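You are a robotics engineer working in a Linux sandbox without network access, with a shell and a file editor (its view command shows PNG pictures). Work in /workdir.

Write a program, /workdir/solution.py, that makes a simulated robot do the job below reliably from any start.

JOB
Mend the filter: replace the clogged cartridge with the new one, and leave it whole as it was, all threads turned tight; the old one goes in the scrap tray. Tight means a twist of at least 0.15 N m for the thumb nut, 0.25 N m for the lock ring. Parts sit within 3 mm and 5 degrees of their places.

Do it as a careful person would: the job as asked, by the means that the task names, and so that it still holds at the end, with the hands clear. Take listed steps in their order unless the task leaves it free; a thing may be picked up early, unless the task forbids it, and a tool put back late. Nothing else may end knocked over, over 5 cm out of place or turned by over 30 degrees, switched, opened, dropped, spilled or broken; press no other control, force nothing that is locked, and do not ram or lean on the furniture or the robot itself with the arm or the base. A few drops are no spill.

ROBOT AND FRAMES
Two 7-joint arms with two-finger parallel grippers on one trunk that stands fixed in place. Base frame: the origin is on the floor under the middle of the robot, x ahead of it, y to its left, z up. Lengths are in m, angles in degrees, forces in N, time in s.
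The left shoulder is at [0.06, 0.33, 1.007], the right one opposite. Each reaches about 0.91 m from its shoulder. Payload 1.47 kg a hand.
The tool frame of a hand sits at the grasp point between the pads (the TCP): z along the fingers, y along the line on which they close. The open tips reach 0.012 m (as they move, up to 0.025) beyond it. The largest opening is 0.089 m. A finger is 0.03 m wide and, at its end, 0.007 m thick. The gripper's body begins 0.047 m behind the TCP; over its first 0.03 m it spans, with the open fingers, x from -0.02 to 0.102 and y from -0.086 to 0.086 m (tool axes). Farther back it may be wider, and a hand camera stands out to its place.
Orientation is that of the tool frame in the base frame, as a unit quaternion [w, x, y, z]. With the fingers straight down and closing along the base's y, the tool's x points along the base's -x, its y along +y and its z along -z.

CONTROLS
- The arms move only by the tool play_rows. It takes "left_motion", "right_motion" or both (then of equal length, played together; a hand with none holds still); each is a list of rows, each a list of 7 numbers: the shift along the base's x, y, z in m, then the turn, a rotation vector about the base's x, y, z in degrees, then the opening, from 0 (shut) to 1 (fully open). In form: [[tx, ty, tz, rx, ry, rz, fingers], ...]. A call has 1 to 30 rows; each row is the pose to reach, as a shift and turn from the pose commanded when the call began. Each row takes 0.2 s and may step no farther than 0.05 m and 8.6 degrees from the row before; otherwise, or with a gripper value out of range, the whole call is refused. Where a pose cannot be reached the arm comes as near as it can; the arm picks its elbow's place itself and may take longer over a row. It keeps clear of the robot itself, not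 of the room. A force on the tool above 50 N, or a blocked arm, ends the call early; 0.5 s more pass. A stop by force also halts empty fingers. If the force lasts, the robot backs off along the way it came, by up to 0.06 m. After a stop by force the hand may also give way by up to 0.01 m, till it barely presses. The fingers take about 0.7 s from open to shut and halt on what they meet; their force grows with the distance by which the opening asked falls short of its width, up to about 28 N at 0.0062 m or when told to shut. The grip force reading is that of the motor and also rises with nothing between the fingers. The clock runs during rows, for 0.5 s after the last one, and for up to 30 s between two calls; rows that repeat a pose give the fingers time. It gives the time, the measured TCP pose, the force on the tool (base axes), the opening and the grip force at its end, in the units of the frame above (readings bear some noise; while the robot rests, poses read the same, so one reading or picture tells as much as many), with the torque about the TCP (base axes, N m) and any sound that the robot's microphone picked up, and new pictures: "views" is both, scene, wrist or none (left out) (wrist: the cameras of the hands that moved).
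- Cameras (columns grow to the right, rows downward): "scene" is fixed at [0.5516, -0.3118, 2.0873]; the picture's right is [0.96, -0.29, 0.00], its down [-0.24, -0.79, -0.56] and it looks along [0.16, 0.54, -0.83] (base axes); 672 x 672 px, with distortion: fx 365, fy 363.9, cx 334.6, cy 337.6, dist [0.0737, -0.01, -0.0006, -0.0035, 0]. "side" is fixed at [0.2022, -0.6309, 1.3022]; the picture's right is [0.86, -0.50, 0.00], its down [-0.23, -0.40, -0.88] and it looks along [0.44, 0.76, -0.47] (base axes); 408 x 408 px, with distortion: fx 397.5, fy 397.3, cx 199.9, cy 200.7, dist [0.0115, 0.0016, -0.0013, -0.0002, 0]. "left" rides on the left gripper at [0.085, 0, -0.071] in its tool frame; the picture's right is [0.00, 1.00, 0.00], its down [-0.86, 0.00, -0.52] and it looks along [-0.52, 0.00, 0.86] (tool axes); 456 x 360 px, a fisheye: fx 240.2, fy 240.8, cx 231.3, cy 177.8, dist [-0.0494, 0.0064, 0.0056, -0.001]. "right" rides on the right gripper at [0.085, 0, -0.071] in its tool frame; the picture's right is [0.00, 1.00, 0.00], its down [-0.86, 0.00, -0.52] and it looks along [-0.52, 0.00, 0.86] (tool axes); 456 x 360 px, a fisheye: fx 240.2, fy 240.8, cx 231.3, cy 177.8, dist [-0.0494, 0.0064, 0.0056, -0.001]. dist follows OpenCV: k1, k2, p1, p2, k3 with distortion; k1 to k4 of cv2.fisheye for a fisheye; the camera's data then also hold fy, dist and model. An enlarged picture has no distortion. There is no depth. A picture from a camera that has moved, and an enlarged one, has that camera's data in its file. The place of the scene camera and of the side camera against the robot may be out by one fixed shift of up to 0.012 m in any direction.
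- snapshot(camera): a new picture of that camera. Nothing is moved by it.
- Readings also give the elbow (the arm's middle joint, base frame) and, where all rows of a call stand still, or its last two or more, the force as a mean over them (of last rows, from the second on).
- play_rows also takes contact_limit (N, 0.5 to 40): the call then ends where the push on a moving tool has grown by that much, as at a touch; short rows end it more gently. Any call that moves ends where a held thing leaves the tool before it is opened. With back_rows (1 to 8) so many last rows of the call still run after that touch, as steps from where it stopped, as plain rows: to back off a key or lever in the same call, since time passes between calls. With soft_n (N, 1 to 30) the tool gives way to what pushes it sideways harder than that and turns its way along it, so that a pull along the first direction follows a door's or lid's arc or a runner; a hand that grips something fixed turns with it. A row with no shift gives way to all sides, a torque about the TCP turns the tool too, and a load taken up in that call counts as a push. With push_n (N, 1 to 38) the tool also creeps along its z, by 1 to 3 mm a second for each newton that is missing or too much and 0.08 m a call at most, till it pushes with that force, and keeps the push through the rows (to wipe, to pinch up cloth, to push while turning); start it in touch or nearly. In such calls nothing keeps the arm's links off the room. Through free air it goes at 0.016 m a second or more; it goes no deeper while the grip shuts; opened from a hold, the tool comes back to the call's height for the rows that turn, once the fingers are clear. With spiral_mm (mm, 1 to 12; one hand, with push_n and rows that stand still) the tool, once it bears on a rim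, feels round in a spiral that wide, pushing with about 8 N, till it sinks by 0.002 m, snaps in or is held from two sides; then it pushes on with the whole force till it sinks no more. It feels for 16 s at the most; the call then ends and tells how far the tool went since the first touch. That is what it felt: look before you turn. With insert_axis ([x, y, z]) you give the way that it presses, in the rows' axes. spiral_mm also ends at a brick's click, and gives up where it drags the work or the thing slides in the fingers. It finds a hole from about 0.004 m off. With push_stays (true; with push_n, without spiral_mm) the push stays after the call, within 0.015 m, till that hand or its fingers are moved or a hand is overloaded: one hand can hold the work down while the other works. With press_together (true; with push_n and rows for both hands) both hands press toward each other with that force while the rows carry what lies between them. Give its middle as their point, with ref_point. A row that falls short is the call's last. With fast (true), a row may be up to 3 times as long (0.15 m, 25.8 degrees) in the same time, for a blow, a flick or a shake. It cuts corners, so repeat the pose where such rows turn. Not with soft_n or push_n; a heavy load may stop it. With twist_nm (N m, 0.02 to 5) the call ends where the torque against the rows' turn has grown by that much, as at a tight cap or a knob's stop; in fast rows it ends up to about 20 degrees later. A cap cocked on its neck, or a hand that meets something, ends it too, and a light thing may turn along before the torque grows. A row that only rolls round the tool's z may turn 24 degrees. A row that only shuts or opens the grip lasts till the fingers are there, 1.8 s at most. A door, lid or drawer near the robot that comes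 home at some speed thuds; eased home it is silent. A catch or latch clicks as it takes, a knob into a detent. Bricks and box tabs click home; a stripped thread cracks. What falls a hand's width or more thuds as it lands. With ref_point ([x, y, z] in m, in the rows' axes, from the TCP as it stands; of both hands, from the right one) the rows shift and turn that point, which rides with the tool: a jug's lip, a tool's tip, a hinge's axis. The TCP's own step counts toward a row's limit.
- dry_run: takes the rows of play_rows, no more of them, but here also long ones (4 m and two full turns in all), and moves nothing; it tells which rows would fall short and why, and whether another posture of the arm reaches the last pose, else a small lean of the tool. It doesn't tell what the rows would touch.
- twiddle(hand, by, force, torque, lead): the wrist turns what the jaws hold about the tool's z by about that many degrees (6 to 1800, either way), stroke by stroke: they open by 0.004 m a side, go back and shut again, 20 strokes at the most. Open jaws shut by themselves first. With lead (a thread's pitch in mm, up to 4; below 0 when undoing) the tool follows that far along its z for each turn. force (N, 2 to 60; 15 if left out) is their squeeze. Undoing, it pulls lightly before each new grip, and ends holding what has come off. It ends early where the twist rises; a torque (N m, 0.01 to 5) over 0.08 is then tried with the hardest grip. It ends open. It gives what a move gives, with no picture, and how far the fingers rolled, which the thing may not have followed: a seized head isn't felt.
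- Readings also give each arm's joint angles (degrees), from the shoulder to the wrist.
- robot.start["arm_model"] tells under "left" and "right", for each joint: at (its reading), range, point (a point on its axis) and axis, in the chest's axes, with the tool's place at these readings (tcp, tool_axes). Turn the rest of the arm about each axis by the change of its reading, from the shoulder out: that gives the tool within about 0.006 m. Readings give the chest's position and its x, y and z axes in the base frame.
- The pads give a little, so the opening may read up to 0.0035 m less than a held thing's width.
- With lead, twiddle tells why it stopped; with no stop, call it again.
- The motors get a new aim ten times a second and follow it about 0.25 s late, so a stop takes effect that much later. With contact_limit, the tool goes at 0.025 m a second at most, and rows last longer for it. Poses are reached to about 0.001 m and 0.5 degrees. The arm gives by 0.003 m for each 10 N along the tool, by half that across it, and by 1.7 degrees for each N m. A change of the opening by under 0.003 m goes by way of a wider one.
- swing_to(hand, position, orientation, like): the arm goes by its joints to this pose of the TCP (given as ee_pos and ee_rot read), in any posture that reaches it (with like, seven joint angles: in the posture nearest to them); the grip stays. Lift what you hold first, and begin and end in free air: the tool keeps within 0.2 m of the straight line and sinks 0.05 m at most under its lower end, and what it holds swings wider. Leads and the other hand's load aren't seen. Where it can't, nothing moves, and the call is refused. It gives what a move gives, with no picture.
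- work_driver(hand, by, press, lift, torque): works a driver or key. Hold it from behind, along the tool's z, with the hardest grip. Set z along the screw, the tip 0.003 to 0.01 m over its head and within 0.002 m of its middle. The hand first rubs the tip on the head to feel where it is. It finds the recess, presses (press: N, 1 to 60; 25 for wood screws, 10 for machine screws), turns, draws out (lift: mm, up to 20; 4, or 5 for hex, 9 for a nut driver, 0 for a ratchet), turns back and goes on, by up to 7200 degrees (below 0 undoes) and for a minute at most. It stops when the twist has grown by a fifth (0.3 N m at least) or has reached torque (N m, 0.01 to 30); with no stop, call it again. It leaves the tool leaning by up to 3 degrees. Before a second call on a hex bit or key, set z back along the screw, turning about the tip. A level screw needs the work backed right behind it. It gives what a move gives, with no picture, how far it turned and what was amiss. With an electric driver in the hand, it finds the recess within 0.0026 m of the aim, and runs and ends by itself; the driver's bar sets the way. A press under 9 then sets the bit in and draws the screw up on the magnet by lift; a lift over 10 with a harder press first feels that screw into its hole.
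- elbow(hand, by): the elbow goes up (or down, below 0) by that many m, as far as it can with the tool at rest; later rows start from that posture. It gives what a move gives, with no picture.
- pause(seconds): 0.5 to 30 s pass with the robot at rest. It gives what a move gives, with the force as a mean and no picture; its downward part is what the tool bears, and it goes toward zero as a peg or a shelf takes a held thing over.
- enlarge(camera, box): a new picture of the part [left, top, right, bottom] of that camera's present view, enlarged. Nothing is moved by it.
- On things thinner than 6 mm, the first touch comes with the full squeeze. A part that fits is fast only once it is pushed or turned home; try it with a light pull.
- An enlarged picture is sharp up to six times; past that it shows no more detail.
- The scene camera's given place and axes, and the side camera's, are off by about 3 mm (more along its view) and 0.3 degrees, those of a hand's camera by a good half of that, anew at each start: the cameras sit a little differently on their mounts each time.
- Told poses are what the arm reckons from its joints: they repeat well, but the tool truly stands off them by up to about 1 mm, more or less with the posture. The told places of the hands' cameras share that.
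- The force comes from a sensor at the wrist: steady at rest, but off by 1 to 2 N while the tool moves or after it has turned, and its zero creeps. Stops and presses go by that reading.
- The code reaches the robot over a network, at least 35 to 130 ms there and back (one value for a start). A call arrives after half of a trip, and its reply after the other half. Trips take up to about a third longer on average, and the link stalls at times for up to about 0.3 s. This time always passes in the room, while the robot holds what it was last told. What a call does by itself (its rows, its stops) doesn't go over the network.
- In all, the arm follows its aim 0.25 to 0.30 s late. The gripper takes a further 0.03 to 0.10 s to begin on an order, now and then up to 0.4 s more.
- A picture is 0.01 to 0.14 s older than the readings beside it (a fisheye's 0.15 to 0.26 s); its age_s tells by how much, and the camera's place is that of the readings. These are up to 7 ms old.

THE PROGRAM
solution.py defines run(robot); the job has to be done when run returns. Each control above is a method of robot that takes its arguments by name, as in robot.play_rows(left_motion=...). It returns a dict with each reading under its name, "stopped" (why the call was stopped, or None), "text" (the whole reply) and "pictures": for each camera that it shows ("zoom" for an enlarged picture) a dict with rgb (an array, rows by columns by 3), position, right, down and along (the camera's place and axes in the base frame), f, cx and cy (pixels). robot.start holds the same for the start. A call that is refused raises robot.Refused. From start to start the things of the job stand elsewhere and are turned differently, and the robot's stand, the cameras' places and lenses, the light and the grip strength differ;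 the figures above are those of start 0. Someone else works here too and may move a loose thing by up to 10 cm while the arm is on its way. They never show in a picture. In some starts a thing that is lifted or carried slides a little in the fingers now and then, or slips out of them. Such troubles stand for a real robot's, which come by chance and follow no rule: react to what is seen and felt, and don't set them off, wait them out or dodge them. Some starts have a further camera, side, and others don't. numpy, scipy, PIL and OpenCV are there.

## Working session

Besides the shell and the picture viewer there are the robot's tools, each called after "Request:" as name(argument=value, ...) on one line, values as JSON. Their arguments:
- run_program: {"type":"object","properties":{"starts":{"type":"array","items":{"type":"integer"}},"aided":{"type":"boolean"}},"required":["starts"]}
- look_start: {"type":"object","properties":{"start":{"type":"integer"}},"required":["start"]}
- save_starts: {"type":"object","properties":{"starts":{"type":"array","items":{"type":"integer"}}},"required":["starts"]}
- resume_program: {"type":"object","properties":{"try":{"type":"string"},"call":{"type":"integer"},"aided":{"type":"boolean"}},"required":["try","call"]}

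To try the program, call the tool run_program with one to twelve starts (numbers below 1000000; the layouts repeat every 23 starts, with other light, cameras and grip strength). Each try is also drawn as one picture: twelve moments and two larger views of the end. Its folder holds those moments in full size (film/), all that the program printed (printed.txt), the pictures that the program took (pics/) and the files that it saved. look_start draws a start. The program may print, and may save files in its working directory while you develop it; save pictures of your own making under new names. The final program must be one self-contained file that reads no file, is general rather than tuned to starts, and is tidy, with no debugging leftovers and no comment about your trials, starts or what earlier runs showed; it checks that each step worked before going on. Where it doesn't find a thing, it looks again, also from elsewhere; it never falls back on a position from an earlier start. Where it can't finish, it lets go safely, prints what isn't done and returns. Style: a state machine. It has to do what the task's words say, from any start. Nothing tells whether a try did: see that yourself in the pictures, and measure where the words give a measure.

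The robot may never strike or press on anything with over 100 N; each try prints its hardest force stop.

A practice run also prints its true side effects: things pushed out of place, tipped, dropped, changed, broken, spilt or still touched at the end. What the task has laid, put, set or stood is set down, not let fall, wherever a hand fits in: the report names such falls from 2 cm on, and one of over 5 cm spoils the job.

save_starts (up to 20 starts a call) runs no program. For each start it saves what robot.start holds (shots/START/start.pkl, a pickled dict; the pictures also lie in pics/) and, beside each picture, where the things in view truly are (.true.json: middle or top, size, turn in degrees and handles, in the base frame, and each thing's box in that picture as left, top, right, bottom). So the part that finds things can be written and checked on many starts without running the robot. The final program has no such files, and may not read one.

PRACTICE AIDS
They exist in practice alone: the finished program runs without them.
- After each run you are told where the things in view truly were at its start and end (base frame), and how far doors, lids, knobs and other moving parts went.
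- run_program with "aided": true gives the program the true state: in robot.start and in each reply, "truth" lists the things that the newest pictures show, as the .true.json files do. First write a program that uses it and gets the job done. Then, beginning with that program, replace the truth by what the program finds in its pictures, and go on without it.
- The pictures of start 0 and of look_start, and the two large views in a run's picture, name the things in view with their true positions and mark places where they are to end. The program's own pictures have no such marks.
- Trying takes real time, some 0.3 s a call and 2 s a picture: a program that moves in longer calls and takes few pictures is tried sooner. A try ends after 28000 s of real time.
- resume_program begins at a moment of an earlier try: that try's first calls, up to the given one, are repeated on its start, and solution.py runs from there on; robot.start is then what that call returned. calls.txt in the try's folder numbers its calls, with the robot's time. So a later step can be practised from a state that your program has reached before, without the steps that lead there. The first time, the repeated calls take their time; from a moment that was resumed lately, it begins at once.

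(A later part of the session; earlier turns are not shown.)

```bash
cd /workdir; ls dev; wc -l dev/p*.py; cat dev/build.sh; ls runs | tail -30
```

```text
brief.sh
build.sh
data.py
e1.py
e10.py
e2.py
e3.py
e4.py
e5.py
e6.py
e7.py
e8.py
e9.py
ev.sh
final.py
good_030.py
harness.py
kin.py
lib0.py
mont.py
mounts.pkl
old1
p1_base.py
p2_vision.py
p3_bench.py
p4_hand.py
p5_work.py
p6_job.py
showfit.py
sub.py
t1.py
t10.py
t11.py
t12.py
t13.py
t14.py
t15.py
t16.py
t17.py
t18.py
t19.py
t2.py
t20.py
t21.py
t22.py
t23.py
t24.py
t3.py
t4.py
t5.py
t6.py
t7.py
t8.py
t9.py
turns.py
x1.py
x2.py
x3.py
x4.py
  186 dev/p1_base.py
  233 dev/p2_vision.py
  200 dev/p3_bench.py
  257 dev/p4_hand.py
  473 dev/p5_work.py
  457 dev/p6_job.py
 1806 total
#!/bin/bash
# build.sh final | dev [extra.py]
cd /workdir/dev
cat p1_base.py p2_vision.py p3_bench.py p4_hand.py p5_work.py p6_job.py > final.py
if [ "$1" = final ]; then cp final.py ../solution.py; else cat final.py harness.py $2 > ../solution.py; fi
python3 -m py_compile ../solution.py && wc -l final.py
025_start94
025_start95
025_start96
025_start97
025_start98
025_start99
026_start93
027_start93
028_start92
029_start93
030_start104
030_start105
030_start106
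030_start107
030_start108
030_start109
030_start110
030_start111
030_start112
030_start113
030_start114
030_start116
031_start84
031_start85
031_start86
031_start87
031_start88
031_start89
031_start90
031_start91
```

```bash
cd /workdir; cat dev/p6_job.py
```

```text
# ---------------------------------------------------------------------------------------------
# Turning threads
# ---------------------------------------------------------------------------------------------

PULL = 0.003


class Wrench:
    """The hand on a screwed part, turning it stroke by stroke between a low and a high heading."""

    kind: Kind
    whole: float      # the thread's length in degrees
    needed: float     # the twist that counts as tight, N m
    wanted: float     # the twist that is aimed at, N m
    gentle: float     # the most twist for undoing it once it is loose, N m
    depth: float      # how far beyond the TCP the part is held
    speed: float      # degrees a row

    def __init__(self, worker):
        self.worker, self.hand, self.bench = worker, worker.hand, worker.bench
        self.undone = self.low = self.high = 0.0
        self.is_tight = True

    def part(self, turn=0.0):
        """Where the part is, or would be after a further turn."""
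        return self.bench.seated(self.kind, self.kind.travel * np.clip((self.undone + turn) / self.whole, 0, 1.05))

    def pose(self, heading, turn=0.0):
        return pose_with(self.depth * UP, self.part(turn).centre + self.kind.hold * UP, heading, self.kind.pitch)

    def limit_to_reach(self):
        """Narrow the strokes to what the arm reaches from its present posture."""
        while self.high > self.low and not self.hand.reaches([self.pose(self.low - 3)]):
            self.low += 5
        while self.high > self.low and not self.hand.reaches([self.pose(self.high + 3)]):
            self.high -= 5
        if self.high - self.low < 20:
            raise Setback(f"there is no room to turn the {self.kind.name}")

    def swivel(self, heading, gripped, press=0.0, pace=1.0, **limits):
        """Turn the hand round the rod. Tells whether a limit ended it."""
        start = self.hand.pose.heading
        turns = np.linspace(0, heading - start, int(abs(heading - start) / (pace * self.speed)) + 2)
        poses = [self.pose(start + turn, gripped * turn).shifted(-press * UP) for turn in turns]
        stopped = self.hand.play([*poses, poses[-1]], **limits)
        self.undone += gripped * (self.hand.pose.heading - start)
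        return stopped

    def regrip(self, heading):
        self.hand.release()
        self.swivel(heading, gripped=False)
        if not self.hand.shut_on(self.kind):
            raise Setback(f"the fingers missed the {self.kind.name}")

    def comes_free(self):
        """Pull lightly, and go back unless the hand rises."""
        hand, pose, before = self.hand, self.hand.pose, self.hand.position[2]
        hand.move(pose.shifted(PULL * UP))
        if hand.position[2] > before + 0.45 * PULL:
            return True
        hand.move(pose)
        return False

    def undo(self):
        """Ends with the free part in the fingers, and gives its place. Only a tight part is turned with force."""
        most = self.undone + 1.5 * self.whole
        while self.undone < most:
            self.regrip(self.low)
            stopped = self.swivel(self.high, gripped=True, twist_nm=1.5 if self.is_tight else self.gentle)
            is_free = self.undone > self.whole - 30 and self.comes_free()
            self.is_tight = stopped and not is_free
            if is_free:
                return self.bench.seated(self.kind, self.kind.travel + PULL)
            if stopped:
                raise Setback(f"the {self.kind.name} does not turn")
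        raise Setback(f"the {self.kind.name} does not come off")

    @property
    def twist(self):
        return self.hand.read("wrist_torque")[2]

    def snug(self):
        """Turn on in small steps, to the wanted twist or till the fingers slip. Tells whether it is tight.

        The sensor's zero creeps, so the twist is taken against its reading once the fingers have opened.
        """
        firm, slack = [], 0
        while self.hand.pose.heading > self.low - 3 and slack < 4:
            self.swivel(self.hand.pose.heading - 2, gripped=True)
            firm = [*firm, self.twist] if self.twist > 1.35 * self.needed else []
            slack = slack + 1 if self.twist < 0.4 * self.needed else 0
            if self.twist > self.wanted or len(firm) > 10:
                self.hand.release()
                reached = max(firm) - self.twist
                print(f"The {self.kind.name} was turned with {reached:.2f} N m.")
                return reached > 1.35 * self.needed
        return False

    def tighten(self):
        """Screw the part home; the first strokes press it on to the thread's start."""
        least, self.is_tight = min(self.undone, 0.0) - 0.6 * self.whole, False
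        while self.undone > least and not self.is_tight:
            if self.hand.opening > 0 or self.hand.pose.heading < self.low + 10:
                self.regrip(self.high)
            press = 0.0007 if self.undone > self.whole - 300 else 0.0
            pace = 0.5 if self.undone < self.high - self.low + 40 else 1.0
            self.is_tight = self.swivel(self.low, True, press, pace, twist_nm=0.7 * self.needed + 0.03) and self.snug()

    @property
    def cocked(self):
        """Whether the part went tight well short of its thread's end."""
        return self.undone > 300


class NutWrench(Wrench):
    """The thumb nut is turned from above, by rolling the wrist."""

    kind, whole, needed, wanted, gentle = NUT, 2160.0, 0.15, 0.32, 0.15
    depth, speed = PAD, 22.0

    def approach(self):
        hand, worker, outward = self.hand, self.worker, self.hand.outward(self.bench.axis)
        if not hand.load:
            self.bench.parts[NUT] = self.part()
            hand.set_opening(clear_opening(NUT))
            hand.move(*worker.route(worker.over(self.pose(outward))))
            worker.find_axis()
            if hand.feel(self.pose(outward)):
                raise Setback("something is in the way of the grip on the nut")
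        hand.release()
        self.low, self.high = outward - 135, outward + 135
        self.limit_to_reach()


class RingWrench(Wrench):
    """The lock ring is turned from the side, as the dome stands too tall for the fingers to reach down."""

    kind, whole, needed, wanted, gentle = RING, 720.0, 0.25, 0.52, 1.2
    depth, speed = 0.006, 8.0

    def limit_to_free_side(self):
        """Let the strokes cover the headings at which the hand, lying low, clears the things round the filter."""
        outward = self.hand.outward(self.bench.axis)
        loose = [solid for solid in self.bench.obstacles() if not self.bench.on_filter(solid)]

        def is_free(heading):
            points = self.pose(heading).place(hand_shape(2 * RING.radius, clear_opening(RING)))
            return min(solid.distance(points).min() for solid in loose) > 0.012

        runs = [list(run) for free, run in groupby(outward + np.arange(-20, 61, 5), is_free) if free]
        if not runs:
            raise Setback("there is no room beside the filter")
        self.low, *_, self.high = 2 * max(runs, key=len)

    @contextmanager
    def applied(self):
        """Bring the hand to the ring, and afterwards back to working from above."""
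        hand = self.hand
        self.limit_to_free_side()
        grip = self.pose((self.low + self.high) / 2)
        aloft = grip.shifted(-0.1 * direction(grip.heading)).at(ALOFT - 0.01)
        self.worker.withdraw()
        hand.set_opening(clear_opening(RING))
        hand.swing(aloft, FROM_THE_SIDE)
        try:
            hand.move(self.worker.over(grip), grip.shifted(0.04 * UP), stride=0.025)
            if hand.feel(grip):
                raise Setback("something is in the way of the grip on the ring")
            self.limit_to_reach()
            yield self
        finally:
            hand.release()
            hand.move(self.worker.over(grip), aloft, stride=0.025)
            hand.swing(Pose(at_height(self.bench.axis - 0.06 * AHEAD, ALOFT), hand.outward(self.bench.axis), 70.0),
                       OVER_HAND)


# ---------------------------------------------------------------------------------------------
# The job
# ---------------------------------------------------------------------------------------------

class State(Enum):
    SURVEY = auto()
    CALIBRATE = auto()
    UNDO_RING = auto()
    PARK_DOME = auto()
    UNDO_NUT = auto()
    PARK_NUT = auto()
    PARK_DISC = auto()
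    SCRAP_OLD = auto()
    FIT_NEW = auto()
    FIT_DISC = auto()
    FIT_NUT = auto()
    TIGHTEN_NUT = auto()
    FIT_DOME = auto()
    TIGHTEN_RING = auto()
    CHECK = auto()
    DONE = auto()


MOST_VISITS = 16
WHEN_STUCK = {State.PARK_DOME: State.UNDO_RING, State.PARK_NUT: State.UNDO_NUT,
              State.FIT_NUT: State.TIGHTEN_NUT, State.FIT_DOME: State.TIGHTEN_RING}
GOALS = {OLD: "putting the clogged cartridge in the scrap tray", NEW: "fitting the new cartridge",
         DISC: "putting the end disc back", NUT: "tightening the thumb nut",
         DOME: "putting the dome back", RING: "tightening the lock ring"}


class Job:
    """The state machine: each state is the method of its name and gives the next state.

    The left hand does the work. The right one only fetches the clogged cartridge if that has rolled to its side.
    """

    def __init__(self, robot):
        self.robot = robot
        self.left, self.right = Worker(Hand(robot, "left")), Worker(Hand(robot, "right"))
        self.worker = self.right
        self.bench = self.nut_wrench = self.ring_wrench = None
        self.visits = Counter()
        self.finished = set()

    @property
    def hand(self):
        return self.worker.hand

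    def run(self):
        state = State.SURVEY
        while state is not State.DONE and self.visits[state] < MOST_VISITS:
            self.visits[state] += 1
            try:
                if not self.hand.load:
                    self.hand_over(self.left)
                state = getattr(self, state.name.lower())()
            except (Setback, self.robot.Refused) as setback:
                print(f"{state.name}: {setback}")
                self.attempt(self.clear_hand)
                if isinstance(setback, Stuck):
                    state = WHEN_STUCK.get(state, state)
        if state is State.DONE:
            print("The filter is mended.")
        else:
            self.attempt(self.let_go)
            missing = [words for kind, words in GOALS.items() if kind not in self.finished]
            print(f"Gave up at {state.name}. Not done:", "; ".join(missing) or "the final check")

    def hand_over(self, worker):
        """Let that worker take over, once the other one is out of the way."""
        if worker is not self.worker:
            self.worker.go_aloft(REST)
            self.worker = worker

    def attempt(self, action):
        try:
            action()
        except (Setback, self.robot.Refused) as setback:
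            print(f"While clearing the hand: {setback}")
            if self.hand.has_lost_load:
                self.attempt(action)

    def clear_hand(self):
        """Empty the hand and bring it up clear of the work. What slipped out near the rod is felt for there."""
        hand = self.hand
        lost = hand.has_lost_load and hand.pose.to_room(hand.load)
        if lost or not hand.load:
            hand.release()
        if lost and gap(lost.centre, self.bench.axis) < 0.06:
            self.worker.is_seated(lost.kind)
        if hand.load:
            self.worker.park()
        self.worker.go_aloft(OVERVIEWS[0])

    def let_go(self):
        """Lower what is still held till it rests, open the fingers and draw back."""
        if self.hand.load and not self.hand.has_lost_load:
            self.hand.feel(self.hand.pose.at(self.bench.level), force=3.0)
        self.hand.release()
        self.worker.withdraw()

    def survey(self):
        """Find the mat, the card, the tray, the filter and the new cartridge."""
        picture = self.worker.overview(OVERVIEWS[(self.visits[State.SURVEY] - 1) % len(OVERVIEWS)])
        bench = Bench(picture)
        if bench.tray is None:
            raise Setback("the tray is not in view")
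        close = self.hand.look(at_height(bench.axis, bench.level + 0.1), 0.09)
        nut = locate([bench.seated(NUT)], close, 0.045)
        if nut.score * min(1.0, bench.colour_share(nut, close) / 0.3) < 0.3:
            raise Setback("the filter was not recognised")
        bench.axis = at_height(nut.centre, 0.0)
        bench.find_plate(picture)
        self.bench = self.left.bench = self.right.bench = bench
        self.nut_wrench, self.ring_wrench = NutWrench(self.left), RingWrench(self.left)
        self.worker.search(NEW)
        return State.CALIBRATE

    def calibrate(self):
        """Feel the height of the work, and find the rod and the camera's true place from four sides."""
        hand, bench = self.hand, self.bench
        excess = self.worker.misfit(DOME)
        if abs(excess) > 0.008:
            print("The dome is not where it was seen.")
            self.worker.withdraw()
            return State.SURVEY
        bench.level += excess
        hand.set_opening(FULLY_OPEN)
        pictures, tips = [], []
        for swivel, pitch in ((0, 90), (110, 90), (-110, 90), (0, 60)):
            pose = Pose(bench.seated(DOME).point(1) + 0.035 * UP, hand.outward(bench.axis) + swivel, pitch)
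            hand.move(pose, pose, turn=22.0 if pitch == hand.pose.pitch else 8.0)
            picture = hand.look(bench.seated(NUT).centre, 0.028)
            nut = locate([bench.seated(NUT)], picture, 0.012)
            tip = locate([Part(TIP, nut.point(1), UP)], picture, 0.0016)
            if nut.score < 0.4 or tip.score < 0.6:
                raise Setback("the rod's tip was not recognised")
            pictures.append(picture)
            tips.append(tip.centre)
        bench.axis = hand.calibrate(pictures, tips)
        bench.parts.update({kind: bench.seated(kind) for kind in (DOME, NUT, DISC, OLD)})
        return State.UNDO_RING

    def undo_ring(self):
        self.finished -= {DOME, RING}
        with self.ring_wrench.applied() as wrench:
            wrench.undo()
            wrench.swivel(wrench.high, gripped=True)
        return State.PARK_DOME

    def take_off(self, kind):
        """One move toward having the part stand on the mat. Tells whether it does."""
        self.worker.pick(kind)
        self.worker.lift()
        self.worker.park()
        return kind in self.bench.parts and self.bench.parts[kind].upright

    def park_dome(self):
        if not self.take_off(DOME):
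            return State.PARK_DOME
        return State.FIT_DOME if NUT in self.finished else State.UNDO_NUT

    def undo_nut(self):
        self.nut_wrench.approach()
        self.worker.note_grip(self.nut_wrench.undo())
        return State.PARK_NUT

    def park_nut(self):
        if not self.take_off(NUT):
            return State.PARK_NUT
        return State.FIT_NUT if DISC in self.finished else State.PARK_DISC

    def park_disc(self):
        return State.SCRAP_OLD if self.take_off(DISC) else State.PARK_DISC

    def is_scrapped(self):
        return self.bench.tray.beside(self.worker.whereabouts(OLD).centre) < -0.012

    def scrap_old(self):
        """A cartridge that fell into the tray is set down anew if it can be taken.

        If it is off the filter but keeps giving trouble, the filter is closed first.
        """
        visits, old = self.visits[State.SCRAP_OLD], self.bench.parts.get(OLD)
        if not self.hand.load:
            if visits > 6 and not (old and self.bench.on_filter(old)) and RING not in self.finished:
                return State.FIT_NEW
            if visits > 3 and self.is_scrapped():
                return self.after_scrapping()
            old = self.worker.whereabouts(OLD)
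            if old.centre[1] < 0.02 and not self.bench.on_filter(old):
                self.hand_over(self.right)
        self.worker.pick(OLD)
        self.worker.lift()
        self.worker.scrap()
        return self.after_scrapping() if OLD in self.bench.parts and self.is_scrapped() else State.SCRAP_OLD

    def after_scrapping(self):
        self.finished.add(OLD)
        return State.CHECK if RING in self.finished else State.FIT_NEW

    def put_on(self, kind, state):
        """One try at getting the part on to the rod; if it does not go, it is parked to be taken afresh."""
        if self.worker.thread_on(kind, insist=self.visits[state] > MOST_VISITS / 2):
            return True
        self.worker.park()
        return False

    def confirm(self, kind):
        if not self.worker.is_seated(kind):
            raise Setback(f"the {kind.name} is not in its seat")
        self.finished.add(kind)

    def fit(self, kind, state, following):
        if not self.put_on(kind, state):
            return state
        self.confirm(kind)
        return following

    def fit_new(self):
        return self.fit(NEW, State.FIT_NEW, State.FIT_DISC)

    def fit_disc(self):
        return self.fit(DISC, State.FIT_DISC, State.FIT_NUT)

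    def fit_nut(self):
        if not self.put_on(NUT, State.FIT_NUT):
            return State.FIT_NUT
        self.nut_wrench.undone = NutWrench.whole
        return State.TIGHTEN_NUT

    def tighten_nut(self):
        wrench = self.nut_wrench
        wrench.approach()
        wrench.tighten()
        if not wrench.is_tight:
            print("The thumb nut does not get tight; it is put on anew.")
            self.worker.is_seated(NUT)
            return State.FIT_NUT
        if wrench.cocked:
            print("The thumb nut went tight too soon; it is undone again.")
            return State.UNDO_NUT
        self.confirm(NUT)
        return State.FIT_DOME

    def fit_dome(self):
        following = self.fit(DOME, State.FIT_DOME, State.TIGHTEN_RING)
        self.ring_wrench.undone = RingWrench.whole
        return following

    def tighten_ring(self):
        with self.ring_wrench.applied() as wrench:
            wrench.tighten()
        if not wrench.is_tight:
            print("The lock ring does not get tight; the dome is put on anew.")
            return State.FIT_DOME
        if wrench.cocked:
            print("The lock ring went tight too soon; it is undone again.")
            return State.UNDO_RING
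        self.finished |= {DOME, RING}
        return State.CHECK

    def check(self):
        """Feel that the dome is down, see that the clogged cartridge is still in the tray, and draw back."""
        if abs(self.worker.misfit(DOME)) > 0.002:
            print("The dome is not in its seat; the ring is undone again.")
            return State.UNDO_RING
        self.worker.overview()
        if OLD in self.bench.parts:
            self.worker.sight(self.bench.parts[OLD])
        self.finished.discard(OLD)
        if not self.is_scrapped():
            return State.SCRAP_OLD
        self.finished.add(OLD)
        return State.DONE


def run(robot):
    Job(robot).run()
```

```bash
cd /workdir; cat dev/p5_work.py
```

```text
# ---------------------------------------------------------------------------------------------
# Finding, taking and setting down parts
# ---------------------------------------------------------------------------------------------

OVERVIEWS = [(0.53, 0.18, 1.12), (0.58, 0.42, 1.12), (0.56, -0.05, 1.12), (0.42, 0.18, 1.16)]
REST = (0.30, 0.42, 1.15)
OVER_HAND = (15, -20, 0, 100, 0, 50, 15)
FROM_THE_SIDE = (82, 101, -67, 138, 18, -59, 88)
ALOFT = 1.03
RING_HANG = 0.0105
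PITCHES = (30, 40, 50, 60, 70, 90, 110, 120)
DETOUR = 5.0


def clear_opening(kind):
    return 2 * kind.radius + (0.016 if kind in (NUT, DISC) else 0.02)


def opening_for(load):
    """The opening that goes round a part, given in tool axes; it is wider if the part lies askew."""
    return round(min(FULLY_OPEN, clear_opening(load.kind) + 0.05 * abs(load.axis[1])), 3)


def hand_round(load):
    """The hand's shape, in tool axes, as it opens or shuts round a part."""
    return hand_shape(2 * load.kind.radius, opening_for(load))


def fits_rod(load, pitch):
    """Whether a part held that way can go on to the rod without another grip."""
    if load.axis @ Pose(UP, 0.0, pitch).axes[2] < 0.99:
        return False
    return abs(pitch - 90) < 3 and abs(load.centre[0]) < 0.004 if load.kind.flat else 35 < pitch < 78


def righting(load):
    """The best way to set a load down: the quarter turns that it then is from upright, the pitch, and the load."""
    options = []
    for way, quarters in product(load.ways, (0, 1, -1, 2)):
        exact = wrap(np.degrees(np.arctan2(-way.axis[2], way.axis[0])) + 90 * quarters)
        if 15 < exact < 132:
            options.append((abs(quarters), np.clip(exact, 27.0, 120.0), way))
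    return min(options, key=lambda option: option[0])


def cheapest(options, work_out):
    """Yield (cost, pose) by rising cost. Options are (cost, *choices); work_out(*choices) gives (surcharge, pose)."""
    heap = [(cost, index, None) for index, (cost, *_) in enumerate(options)]
    heapify(heap)
    while heap and heap[0][0] < np.inf:
        cost, index, pose = heappop(heap)
        if pose:
            yield cost, pose
        else:
            surcharge, pose = work_out(*options[index][1:])
            heappush(heap, (cost + surcharge, index, pose))


class Worker:
    """The skills of one hand at the bench."""

    def __init__(self, hand):
        self.hand, self.bench = hand, None
        self.failed_grips, self.finds, self.used_places = [], [], []

    def room(self, points, kind):
        """The least distance of points on the hand from all on the bench but one part; -1 if they are too low."""
        low = points[points[:, 2] < self.bench.level + 0.02]
        if (low[:, 2] < self.bench.support(low, 0.003) + 0.001).any():
            return -1.0
        return min(solid.distance(points[points[:, 2] < solid.top + 0.03]).min(initial=1.0)
                   for solid in self.bench.obstacles(kind))

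    def over(self, pose, load=None):
        """The pose raised so that hand and load pass over the filter, and drawn in if it then is out of reach."""
        lowest, load = pose.place(hand_shape())[:, 2].min(), load or self.hand.load
        if load:
            part = pose.to_room(load)
            lowest = min(lowest, part.centre[2] - part.depth - 0.005 - RING_HANG * (part.kind is DOME))
        raised = pose.shifted(UP * max(0.0, self.bench.seated(DOME).top + 0.012 - lowest))
        shortfall = max(0.0, 0.003 - self.hand.spare_reach(raised))
        return raised.shifted(-1.1 * shortfall * direction(self.hand.outward(pose.position)))

    def route(self, goal):
        """Up, across within the arm's reach, and down; or straight on, if the goal is next to the hand."""
        start = self.hand.pose
        if start.at(goal.position[2]).is_near(goal, 0.02, 12):
            return [goal]
        first, last = self.over(start), self.over(goal)
        between = (first.toward(last, share) for share in (0.2, 0.4, 0.6, 0.8))
        return [first, *(self.over(pose) for pose in between if self.hand.spare_reach(pose) < 0), last, goal]

    def awkwardness(self, pose, load, shut=False):
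        """The cost of a pose at a part, for being near to other things or to the end of the arm's reach."""
        if self.hand.spare_reach(pose) < 0.004:
            return np.inf
        room = self.room(pose.place(hand_shape() if shut else hand_round(load)), load.kind)
        spare = self.hand.spare_reach(self.over(pose, load))
        return 300 * max(0.0, 0.025 - room) + 30 * max(0.0, 0.03 - spare) if room > 0.001 else np.inf

    def choose(self, ranked):
        """The first of the ranked poses that the arm can go to from its present posture, or None."""
        return next((pose for _, pose in islice(ranked, 25) if self.hand.reaches(self.route(pose))), None)

    def withdraw(self):
        """Bring the hand up and back, to where it is free to swing. It turns on the way if the arm needs that."""
        hand = self.hand

        def way(swivel, share):
            clear = self.over(replace(hand.pose, heading=hand.pose.heading + swivel))
            back = max(0.0, gap(clear.position, hand.shoulder) - 0.5) * direction(hand.outward(clear.position))
            return clear, clear.shifted(-share * back).at(ALOFT)

        if hand.pose.position[2] < ALOFT:
            ways = [way(swivel, share) for swivel, share in product((0, 20, -20, 40, -40), (1, 0))]
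            hand.move(*next(filter(hand.reaches, ways), ways[0]), stride=0.025)

    def go_aloft(self, place):
        """Swing to a high place on the hand's own side, from which its camera looks straight down."""
        self.withdraw()
        self.hand.swing(Pose(self.hand.mirror * place, 0.0, 60.0), OVER_HAND)

    def overview(self, place=OVERVIEWS[0]):
        self.go_aloft(place)
        self.hand.set_opening(FULLY_OPEN)
        return self.hand.snapshot()

    def recognise(self, kind, picture, place):
        """The part near that place: standing, lying or, if it is flat and that fits much better, leaning."""
        bench, found = self.bench, []
        lying = [direction(heading) for heading in np.arange(0, 180, min(15, 0.8 / kind.length))]
        leaning = [unit(UP + slope * direction(heading)) for slope in (0.4, 0.8) for heading in range(0, 360, 40)]
        for axes in ([UP], lying, leaning) if kind.flat else ([UP], lying):
            guesses = [bench.resting(kind, place, axis) for axis in axes]
            guesses = [replace(guess, centre=picture.behind(place, guess.centre[2])) for guess in guesses]
            part = locate(guesses, picture, 0.02 + kind.length / 3)
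            if part.lying:
                part = max(part, part.flipped(), key=lambda way: bench.colour_share(way, picture))
            part.centre = picture.behind(part.centre, bench.support(part.centre, 0.004) + part.depth)
            part.score *= picture.shows(part.centre)
            found.append((0.87 * part.tilted if axes is leaning else 1.0, bench.verified(part, picture)))
        return max(found, key=lambda pair: pair[0] * pair[1].score)[1]

    def candidates(self, kind):
        """What may be that part, as seen from one place after another."""
        for viewpoint in OVERVIEWS:
            picture = self.overview(viewpoint)
            self.bench.tray = self.bench.find_tray(picture) or self.bench.tray
            for place in self.bench.hints(picture, kind):
                yield self.recognise(kind, self.hand.look(place, 0.05 + kind.length / 2), place)

    def search(self, kind):
        """Look over the bench till the part is seen beyond doubt, or else take the best of all that was seen.

        What was found at the same place before, to no avail, is trusted less each time.
        """
        self.bench.parts.pop(kind, None)
        likely = []
        for part in (part for part in self.candidates(kind) if part.score > 0.3):
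            part.score *= 0.8 ** sum(old.kind is kind and gap(old.centre, part.centre) < 0.02 for old in self.finds)
            likely.append(part)
            if part.score > 0.55:
                break
        if not likely:
            raise Setback(f"the {kind.name} is nowhere to be seen")
        part = self.bench.parts[kind] = max(likely, key=lambda part: part.score)
        self.finds.append(part)
        return part

    def sight(self, part):
        """Look closely at a part and note where it is. Gives None, and forgets it, if it is not there."""
        mark = ring_of(part) if part.kind is DOME and part.upright else part
        picture = self.hand.look(mark.centre, mark.kind.radius + mark.kind.length / 4 + 0.025)
        found = max((locate([guess], picture, 0.015) for guess in self.bench.restings(mark, picture)),
                    key=lambda candidate: candidate.score)
        part = Part(part.kind, part.centre + found.centre - mark.centre, found.axis, found.score)
        self.bench.parts.pop(part.kind, None)
        if self.bench.verified(part, picture, end_on=1.0).score < 0.3:
            return None
        if not part.tilted:
            part.axis = -UP if part.kind is NUT and shows_countersink(part, picture) else UP
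        self.bench.parts[part.kind] = part
        return part

    def grip_on(self, part, heading, pitch, offset=(0.0, 0.0)):
        """The pose in which the pads meet the part, that far off their middle, clear of what it rests on."""
        kind = part.kind
        upward = part.axis if kind is DOME else UP * (not part.lying)
        pose = pose_with(np.array([*offset, PAD]), part.centre + kind.hold * upward, heading, pitch)
        tips = pose.place(hand_round(pose.to_tool(part)))
        tips = tips[np.argsort(tips[:, 2])[:12]]
        return pose.shifted(UP * max(0.0, (self.bench.support(tips, 0.003) + 0.0015 - tips[:, 2]).max()))

    def grips(self, part):
        """The ways to take a loose part, as (cost, pose) by rising cost.

        Best is a grip that can go on to the rod, or one that lets the part be turned nearer to upright.
        Any other grip is a detour by way of a better place.
        """
        kind, outward = part.kind, self.hand.outward(part.centre)
        if part.tilted:
            swivels = {wrap(heading_of(part.axis) + turn + skew - outward): 1.5 * DETOUR * bool(skew)
                       for turn, skew in product((0, 180), (0, -30, 30))}
        else:
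            swivels = dict.fromkeys(range(-135, 136, 15), 0.0)
        best_pitch = kind.pitch if part.upright else 115

        def work_out(heading, pitch, offset):
            pose = self.grip_on(part, heading, pitch, offset)
            load = pose.to_tool(part)
            on_pads = (abs(load.spine[:, 0]) < 0.013) & (load.spine[:, 2] < FINGERTIP - 0.001)
            if on_pads.mean() * kind.length < 0.003:
                return np.inf, pose
            helps = fits_rod(load, pitch) if part.upright and not part.tilted else righting(load)[0] < 2 - part.tilted
            failures = sum(pose.is_near(old, 0.01, 12) for old in self.failed_grips)
            return self.awkwardness(pose, load) + DETOUR * (failures + (not helps)), pose

        offsets = product((0, -0.008, 0.008) if kind.flat else (0,),
                          (0, -0.006, 0.006, -0.012, 0.012) if part.lying else (0, -0.006, 0.006))
        return cheapest([(swivels[swivel] + abs(swivel) / 150 + abs(pitch - best_pitch) / 40
                          + np.abs(offset) @ (200, 500), outward + swivel, pitch, offset) for swivel, pitch, offset
                         in product(swivels, PITCHES, offsets)], work_out)

    def note_grip(self, part):
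        """The part is now the hand's load; the fingers have brought it to their middle."""
        load = self.hand.pose.to_tool(part)
        self.hand.load = replace(load, centre=load.centre * [1, 0, 1], axis=unit(load.axis * [1, 0, 1]))
        self.bench.parts.pop(part.kind, None)
        self.failed_grips, self.finds = [], []

    def take(self, part, grip):
        """From above it, lower the open fingers round a part and shut them."""
        hand = self.hand
        blocked = hand.feel(grip) and hand.position[2] > grip.position[2] + 0.003
        if blocked or not (hand.shut_on(part.kind) or part.lying and hand.width > 2 * part.kind.radius):
            self.bench.parts.pop(part.kind, None)
            self.failed_grips.append(grip)
            raise Setback(f"the fingers missed the {part.kind.name}")
        self.note_grip(part)

    def take_from_filter(self, part):
        hand, heading = self.hand, self.hand.outward(part.centre)
        hand.set_opening(clear_opening(part.kind))
        hand.move(*self.route(self.over(self.grip_on(part, heading, part.kind.pitch))))
        self.find_axis()
        part = self.bench.parts[part.kind]
        self.take(part, self.grip_on(part, heading, part.kind.pitch))

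    def take_from_bench(self, part):
        """Go to a loose part, and take it if a close look shows it where it was thought to be."""
        hand, grip = self.hand, self.choose(self.grips(part))
        if grip is None:
            return self.rake(part)
        load = grip.to_tool(part)
        hand.set_opening(opening_for(load))
        hand.move(*self.route(grip.shifted(0.055 * UP)))
        seen = self.sight(part)
        if seen and np.linalg.norm(seen.centre - part.centre) < 0.006 and seen.axis @ part.axis > 0.9:
            swivel = wrap(heading_of(seen.axis) - heading_of(part.axis)) if part.lying else 0.0
            grip = pose_with(load.centre, seen.centre, grip.heading + swivel, grip.pitch).at(grip.position[2])
            hand.move(grip.shifted(0.055 * UP))
            self.take(seen, grip)

    def rake(self, part):
        """Draw a part that cannot be gripped toward the open, with the shut fingertips on its top."""
        hand, bench = self.hand, self.bench

        def openness(shift):
            return sum(min(bench.clearance(replace(part, centre=part.centre + share * shift)), 0.03)
                       for share in (0.3, 0.6, 1.0)) - 0.2 * gap(part.centre + shift, hand.shoulder)

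        def work_out(heading, pitch):
            edge = np.array([0.015 * np.sign(pitch - 90), 0.0, FINGERTIP])
            pose = pose_with(edge, at_height(part.centre + 0.2 * way, part.top), heading, pitch)
            return sum(self.awkwardness(end, pose.to_tool(part), shut=True) for end in (pose, pose.shifted(way))), pose

        way = max((0.022 * direction(heading) for heading in range(0, 360, 15)), key=openness)
        pose = self.choose(cheapest([(abs(swivel) / 150, hand.outward(part.centre) + swivel, pitch)
                                     for swivel, pitch in product(range(-135, 136, 15), PITCHES)], work_out))
        if pose is None:
            self.search(part.kind)
            raise Setback(f"the {part.kind.name} cannot be reached")
        hand.set_opening(FULLY_OPEN)
        hand.move(*self.route(self.over(pose)))
        seen = self.sight(part)
        if seen and gap(seen.centre, part.centre) < 0.003:
            hand.set_opening(0.0)
            hand.move(pose.shifted(0.025 * UP))
            if hand.feel(pose.shifted(-0.006 * UP), force=3.0, stride=0.003):
                hand.move(hand.pose.shifted(-0.001 * UP), hand.pose.shifted(way - 0.001 * UP), stride=0.003)
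            hand.move(self.over(hand.pose), stride=0.02)
            hand.set_opening(FULLY_OPEN)
            self.sight(bench.resting(part.kind, part.centre + way / 2, part.axis))

    def whereabouts(self, kind):
        return self.bench.parts.get(kind) or self.search(kind)

    def pick(self, kind):
        """Take a part from wherever it is."""
        for _ in range(5):
            if self.hand.load:
                return
            part = self.whereabouts(kind)
            (self.take_from_filter if self.bench.on_filter(part) else self.take_from_bench)(part)
        if not self.hand.load:
            raise Setback(f"the {kind.name} keeps eluding the hand")

    def lift(self):
        """Raise the load, at first gently, in case something holds it."""
        if self.hand.feel(self.hand.pose.shifted(0.015 * UP), force=7.0):
            part = self.bench.parts[self.hand.load.kind] = self.hand.pose.to_room(self.hand.load)
            self.hand.release()
            raise (Stuck if self.bench.on_filter(part) else Setback)(f"the {part.kind.name} does not come free")
        self.hand.move(self.over(self.hand.pose), stride=0.025)

    def setting(self, place, swivel, pitch):
        """The pose that has the load resting at that place, or as near to resting as the fingers let it."""
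        load, heading = self.hand.load, self.hand.outward(place) + swivel
        resting = self.bench.resting(load.kind, place, Pose(place, heading, pitch).axes @ load.axis)
        pose = pose_with(load.centre, resting.centre, heading, pitch)
        floor = resting.centre[2] - resting.depth
        return pose.shifted(UP * max(0.0, floor + 0.0012 - pose.place(hand_shape())[:, 2].min()))

    def settled(self, pose):
        """The load as it comes to rest when it is let go in that pose."""
        part = pose.to_room(self.hand.load)
        return self.bench.resting(part.kind, part.centre, unit(part.axis * ([1, 1, 0] if part.lying else UP)))

    def parking_places(self):
        """Free places on the mat, with their costs: best are new ones near the filter but clear of all things."""
        bench = self.bench
        places = plan_points(bench.level + 0.005)[::8, ::8].reshape(-1, 3)
        places = places[(bench.mat.beside(places) < -0.035) & (bench.tray.beside(places) > 0.04)
                        & (bench.plate.beside(places) > 0.035)]
        room = np.min([solid.distance(places) for solid in bench.obstacles()], axis=0)
        plate, edge = bench.plate.beside(places), -bench.mat.beside(places)
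        far = np.linalg.norm((places - self.hand.shoulder)[:, :2], axis=1) - (0.64 if self.hand.load.kind.flat else 0.7)
        shortfalls = np.maximum(0, [0.1 - room, 0.06 - edge, 0.11 - edge, 0.06 - plate, far])
        uses = sum(gap(places.T, place) < 0.03 for place in self.used_places)
        return zip([30, 30, 6, 30, 40] @ shortfalls + 3 * gap(places.T, bench.axis) + uses, places)

    def set_down(self, pose):
        """Lower the load till it rests, let go, and look that it stayed."""
        hand, part = self.hand, self.settled(pose)
        hand.move(*self.route(pose.shifted((0.02 + part.kind.length / 4) * UP)))
        hand.feel(pose.shifted(-0.012 * UP), force=3.0, stride=0.003)
        hand.release()
        hand.move(pose.shifted(0.055 * UP), stride=0.02)
        self.sight(part)

    def park(self):
        """Set the load down on the mat, as near to upright as the grip allows, where it is easy to take again."""
        hand = self.hand
        _, pitch, hand.load = righting(hand.load)

        def work_out(place, swivel):
            pose = self.setting(place, swivel, pitch)
            part = self.settled(pose)
            cost = self.awkwardness(pose, hand.load) if self.bench.clearance(part) > 0.02 else np.inf
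            return cost + (cost < np.inf and next(self.grips(part), [4 * DETOUR])[0]), pose

        pose = self.choose(cheapest([(cost + abs(swivel) / 150, place, swivel) for (cost, place), swivel
                                     in product(self.parking_places(), range(-120, 121, 40))], work_out))
        if pose is None:
            self.go_aloft(OVERVIEWS[0])
            raise Setback(f"no way was found to set the {hand.load.kind.name} down")
        self.used_places.append(self.settled(pose).centre)
        self.set_down(pose)

    def scrap(self):
        """Set the load down in the tray, after a fresh look at where that is; failing that, on the mat."""
        hand, bench = self.hand, self.bench
        outward = hand.outward(bench.tray.centre)
        hand.move(*self.route(self.over(Pose(bench.tray.centre - 0.14 * direction(outward), outward, OLD.pitch))))
        bench.tray = bench.find_tray(hand.snapshot()) or bench.tray
        _, pitch, hand.load = righting(hand.load)

        def work_out(short, swivel):
            pose = self.setting(bench.tray.centre - short * direction(outward), swivel, pitch)
            return self.awkwardness(pose, hand.load) / 3, pose

        pose = self.choose(cheapest([(40 * short + abs(swivel) / 150, short, swivel) for short, swivel
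                                     in product((0.0, 0.012, 0.024), range(-90, 91, 15))], work_out))
        if pose is None:
            return self.park()
        self.set_down(pose)

    def find_axis(self, picture=None):
        """Note where the rod is, as the filter may have crept.

        The nut or disc on top leads to the rod's tip, and stands in for it if that is hidden.
        """
        bench, tip = self.bench, self.bench.seated(TIP)
        picture = picture or self.hand.look(tip.centre, 0.03)
        stack = [part for part in bench.parts.values() if bench.on_filter(part)]
        top = max((part for part in stack if part.kind.flat), key=lambda part: part.top, default=tip)
        mark = locate([top], picture, 0.012)
        if top.top < tip.top + 0.002:
            tip = locate([replace(tip, centre=at_height(mark.centre, tip.top))], picture, 0.0016)
            mark = tip if tip.score > 0.55 and gap(tip.centre, mark.centre) < 0.003 else mark
        if mark.score > 0.55:
            bench.axis = at_height(mark.centre, 0.0)
            bench.parts.update({part.kind: replace(part, centre=bench.axis + part.centre * UP) for part in stack})

    def measure_load(self, picture, hang):
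        """The load, in tool axes, as a picture shows it; the dome is told by its ring."""
        pose = self.hand.pose
        load = pose.to_room(self.hand.load)
        load.centre += self.hand.position - pose.position
        mark = ring_of(load, hang) if load.kind is DOME else load
        found = locate([mark], picture, 0.006)
        return replace(self.hand.load, centre=self.hand.load.centre + (found.centre - mark.centre) @ pose.axes,
                       score=found.score)

    def thread_on(self, kind, insist):
        """Take a standing part and lower it over the rod till it rests. Tells whether it got there."""
        hand, bench = self.hand, self.bench
        self.pick(kind)
        if not fits_rod(hand.load, hand.pose.pitch):
            self.lift()
            return False
        picture = hand.look(hand.pose.place(hand.load.centre), kind.radius + kind.length / 4 + 0.02)
        hand.load = taken = self.measure_load(picture, 0.0)
        self.lift()
        seat, outward = bench.seated(kind), hand.outward(bench.axis)
        aside = (0.012 + (RING if kind is DOME else kind).radius) * direction(outward)
        hover = self.over(pose_with(taken.centre, seat.centre - aside, outward, hand.pose.pitch))
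        hand.move(*self.route(hover))
        picture = hand.look(bench.seated(TIP).centre - aside / 2 + 0.02 * UP, 0.035 + kind.length / 4)
        self.find_axis(picture)
        held = self.measure_load(picture, RING_HANG)
        slid = np.linalg.norm(held.centre - taken.centre) > (0.002 if kind.flat else 0.003)
        if (slid or held.score < 0.5 * taken.score) and not insist:
            return False
        return self.lower_on(pose_with(held.centre, bench.seated(kind, kind.travel).centre, outward, hand.pose.pitch))

    def lower_on(self, goal):
        """Lower the load down the rod, or raise it again if it does not come to rest at the goal."""
        hand = self.hand
        hand.move(goal.at(hand.pose.position[2]))
        if not hand.feel(goal.shifted(0.012 * UP)):
            hand.feel(goal.shifted(-0.005 * UP), stride=0.002)
        for _ in range(2):
            if hand.position[2] > goal.position[2] + 0.002:
                hand.wiggle()
        if abs(hand.position[2] - goal.position[2]) < 0.0035:
            return True
        hand.move(self.over(hand.pose), stride=0.02)
        return False

    def misfit(self, kind):
        """By how much a part's top on the filter is too high, felt with the fingertips astride the rod."""
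        hand = self.hand
        pose = pose_with(FINGERTIP * UP, self.bench.seated(kind).point(1), hand.outward(self.bench.axis), 90.0)
        above = self.over(pose.shifted(0.02 * UP))
        hand.move(*self.route(above))
        hand.set_opening(2 * kind.bore + 0.003 if kind.bore else 0.0)
        if not hand.feel(pose.shifted(0.005 * UP), force=3.0):
            hand.feel(pose.shifted(-0.01 * UP), force=3.0, stride=0.002)
        excess = hand.position[2] - pose.position[2] + 0.0005
        hand.move(above)
        return excess

    def is_seated(self, kind):
        """Let go and feel whether a part is in its seat. It is noted as on the filter if it is found there at all."""
        self.hand.release()
        self.hand.move(self.over(self.hand.pose), stride=0.025)
        excess = self.misfit(kind)
        if excess > -0.005:
            self.bench.parts[kind] = self.bench.seated(kind, excess)
        return abs(excess) < 0.002
```

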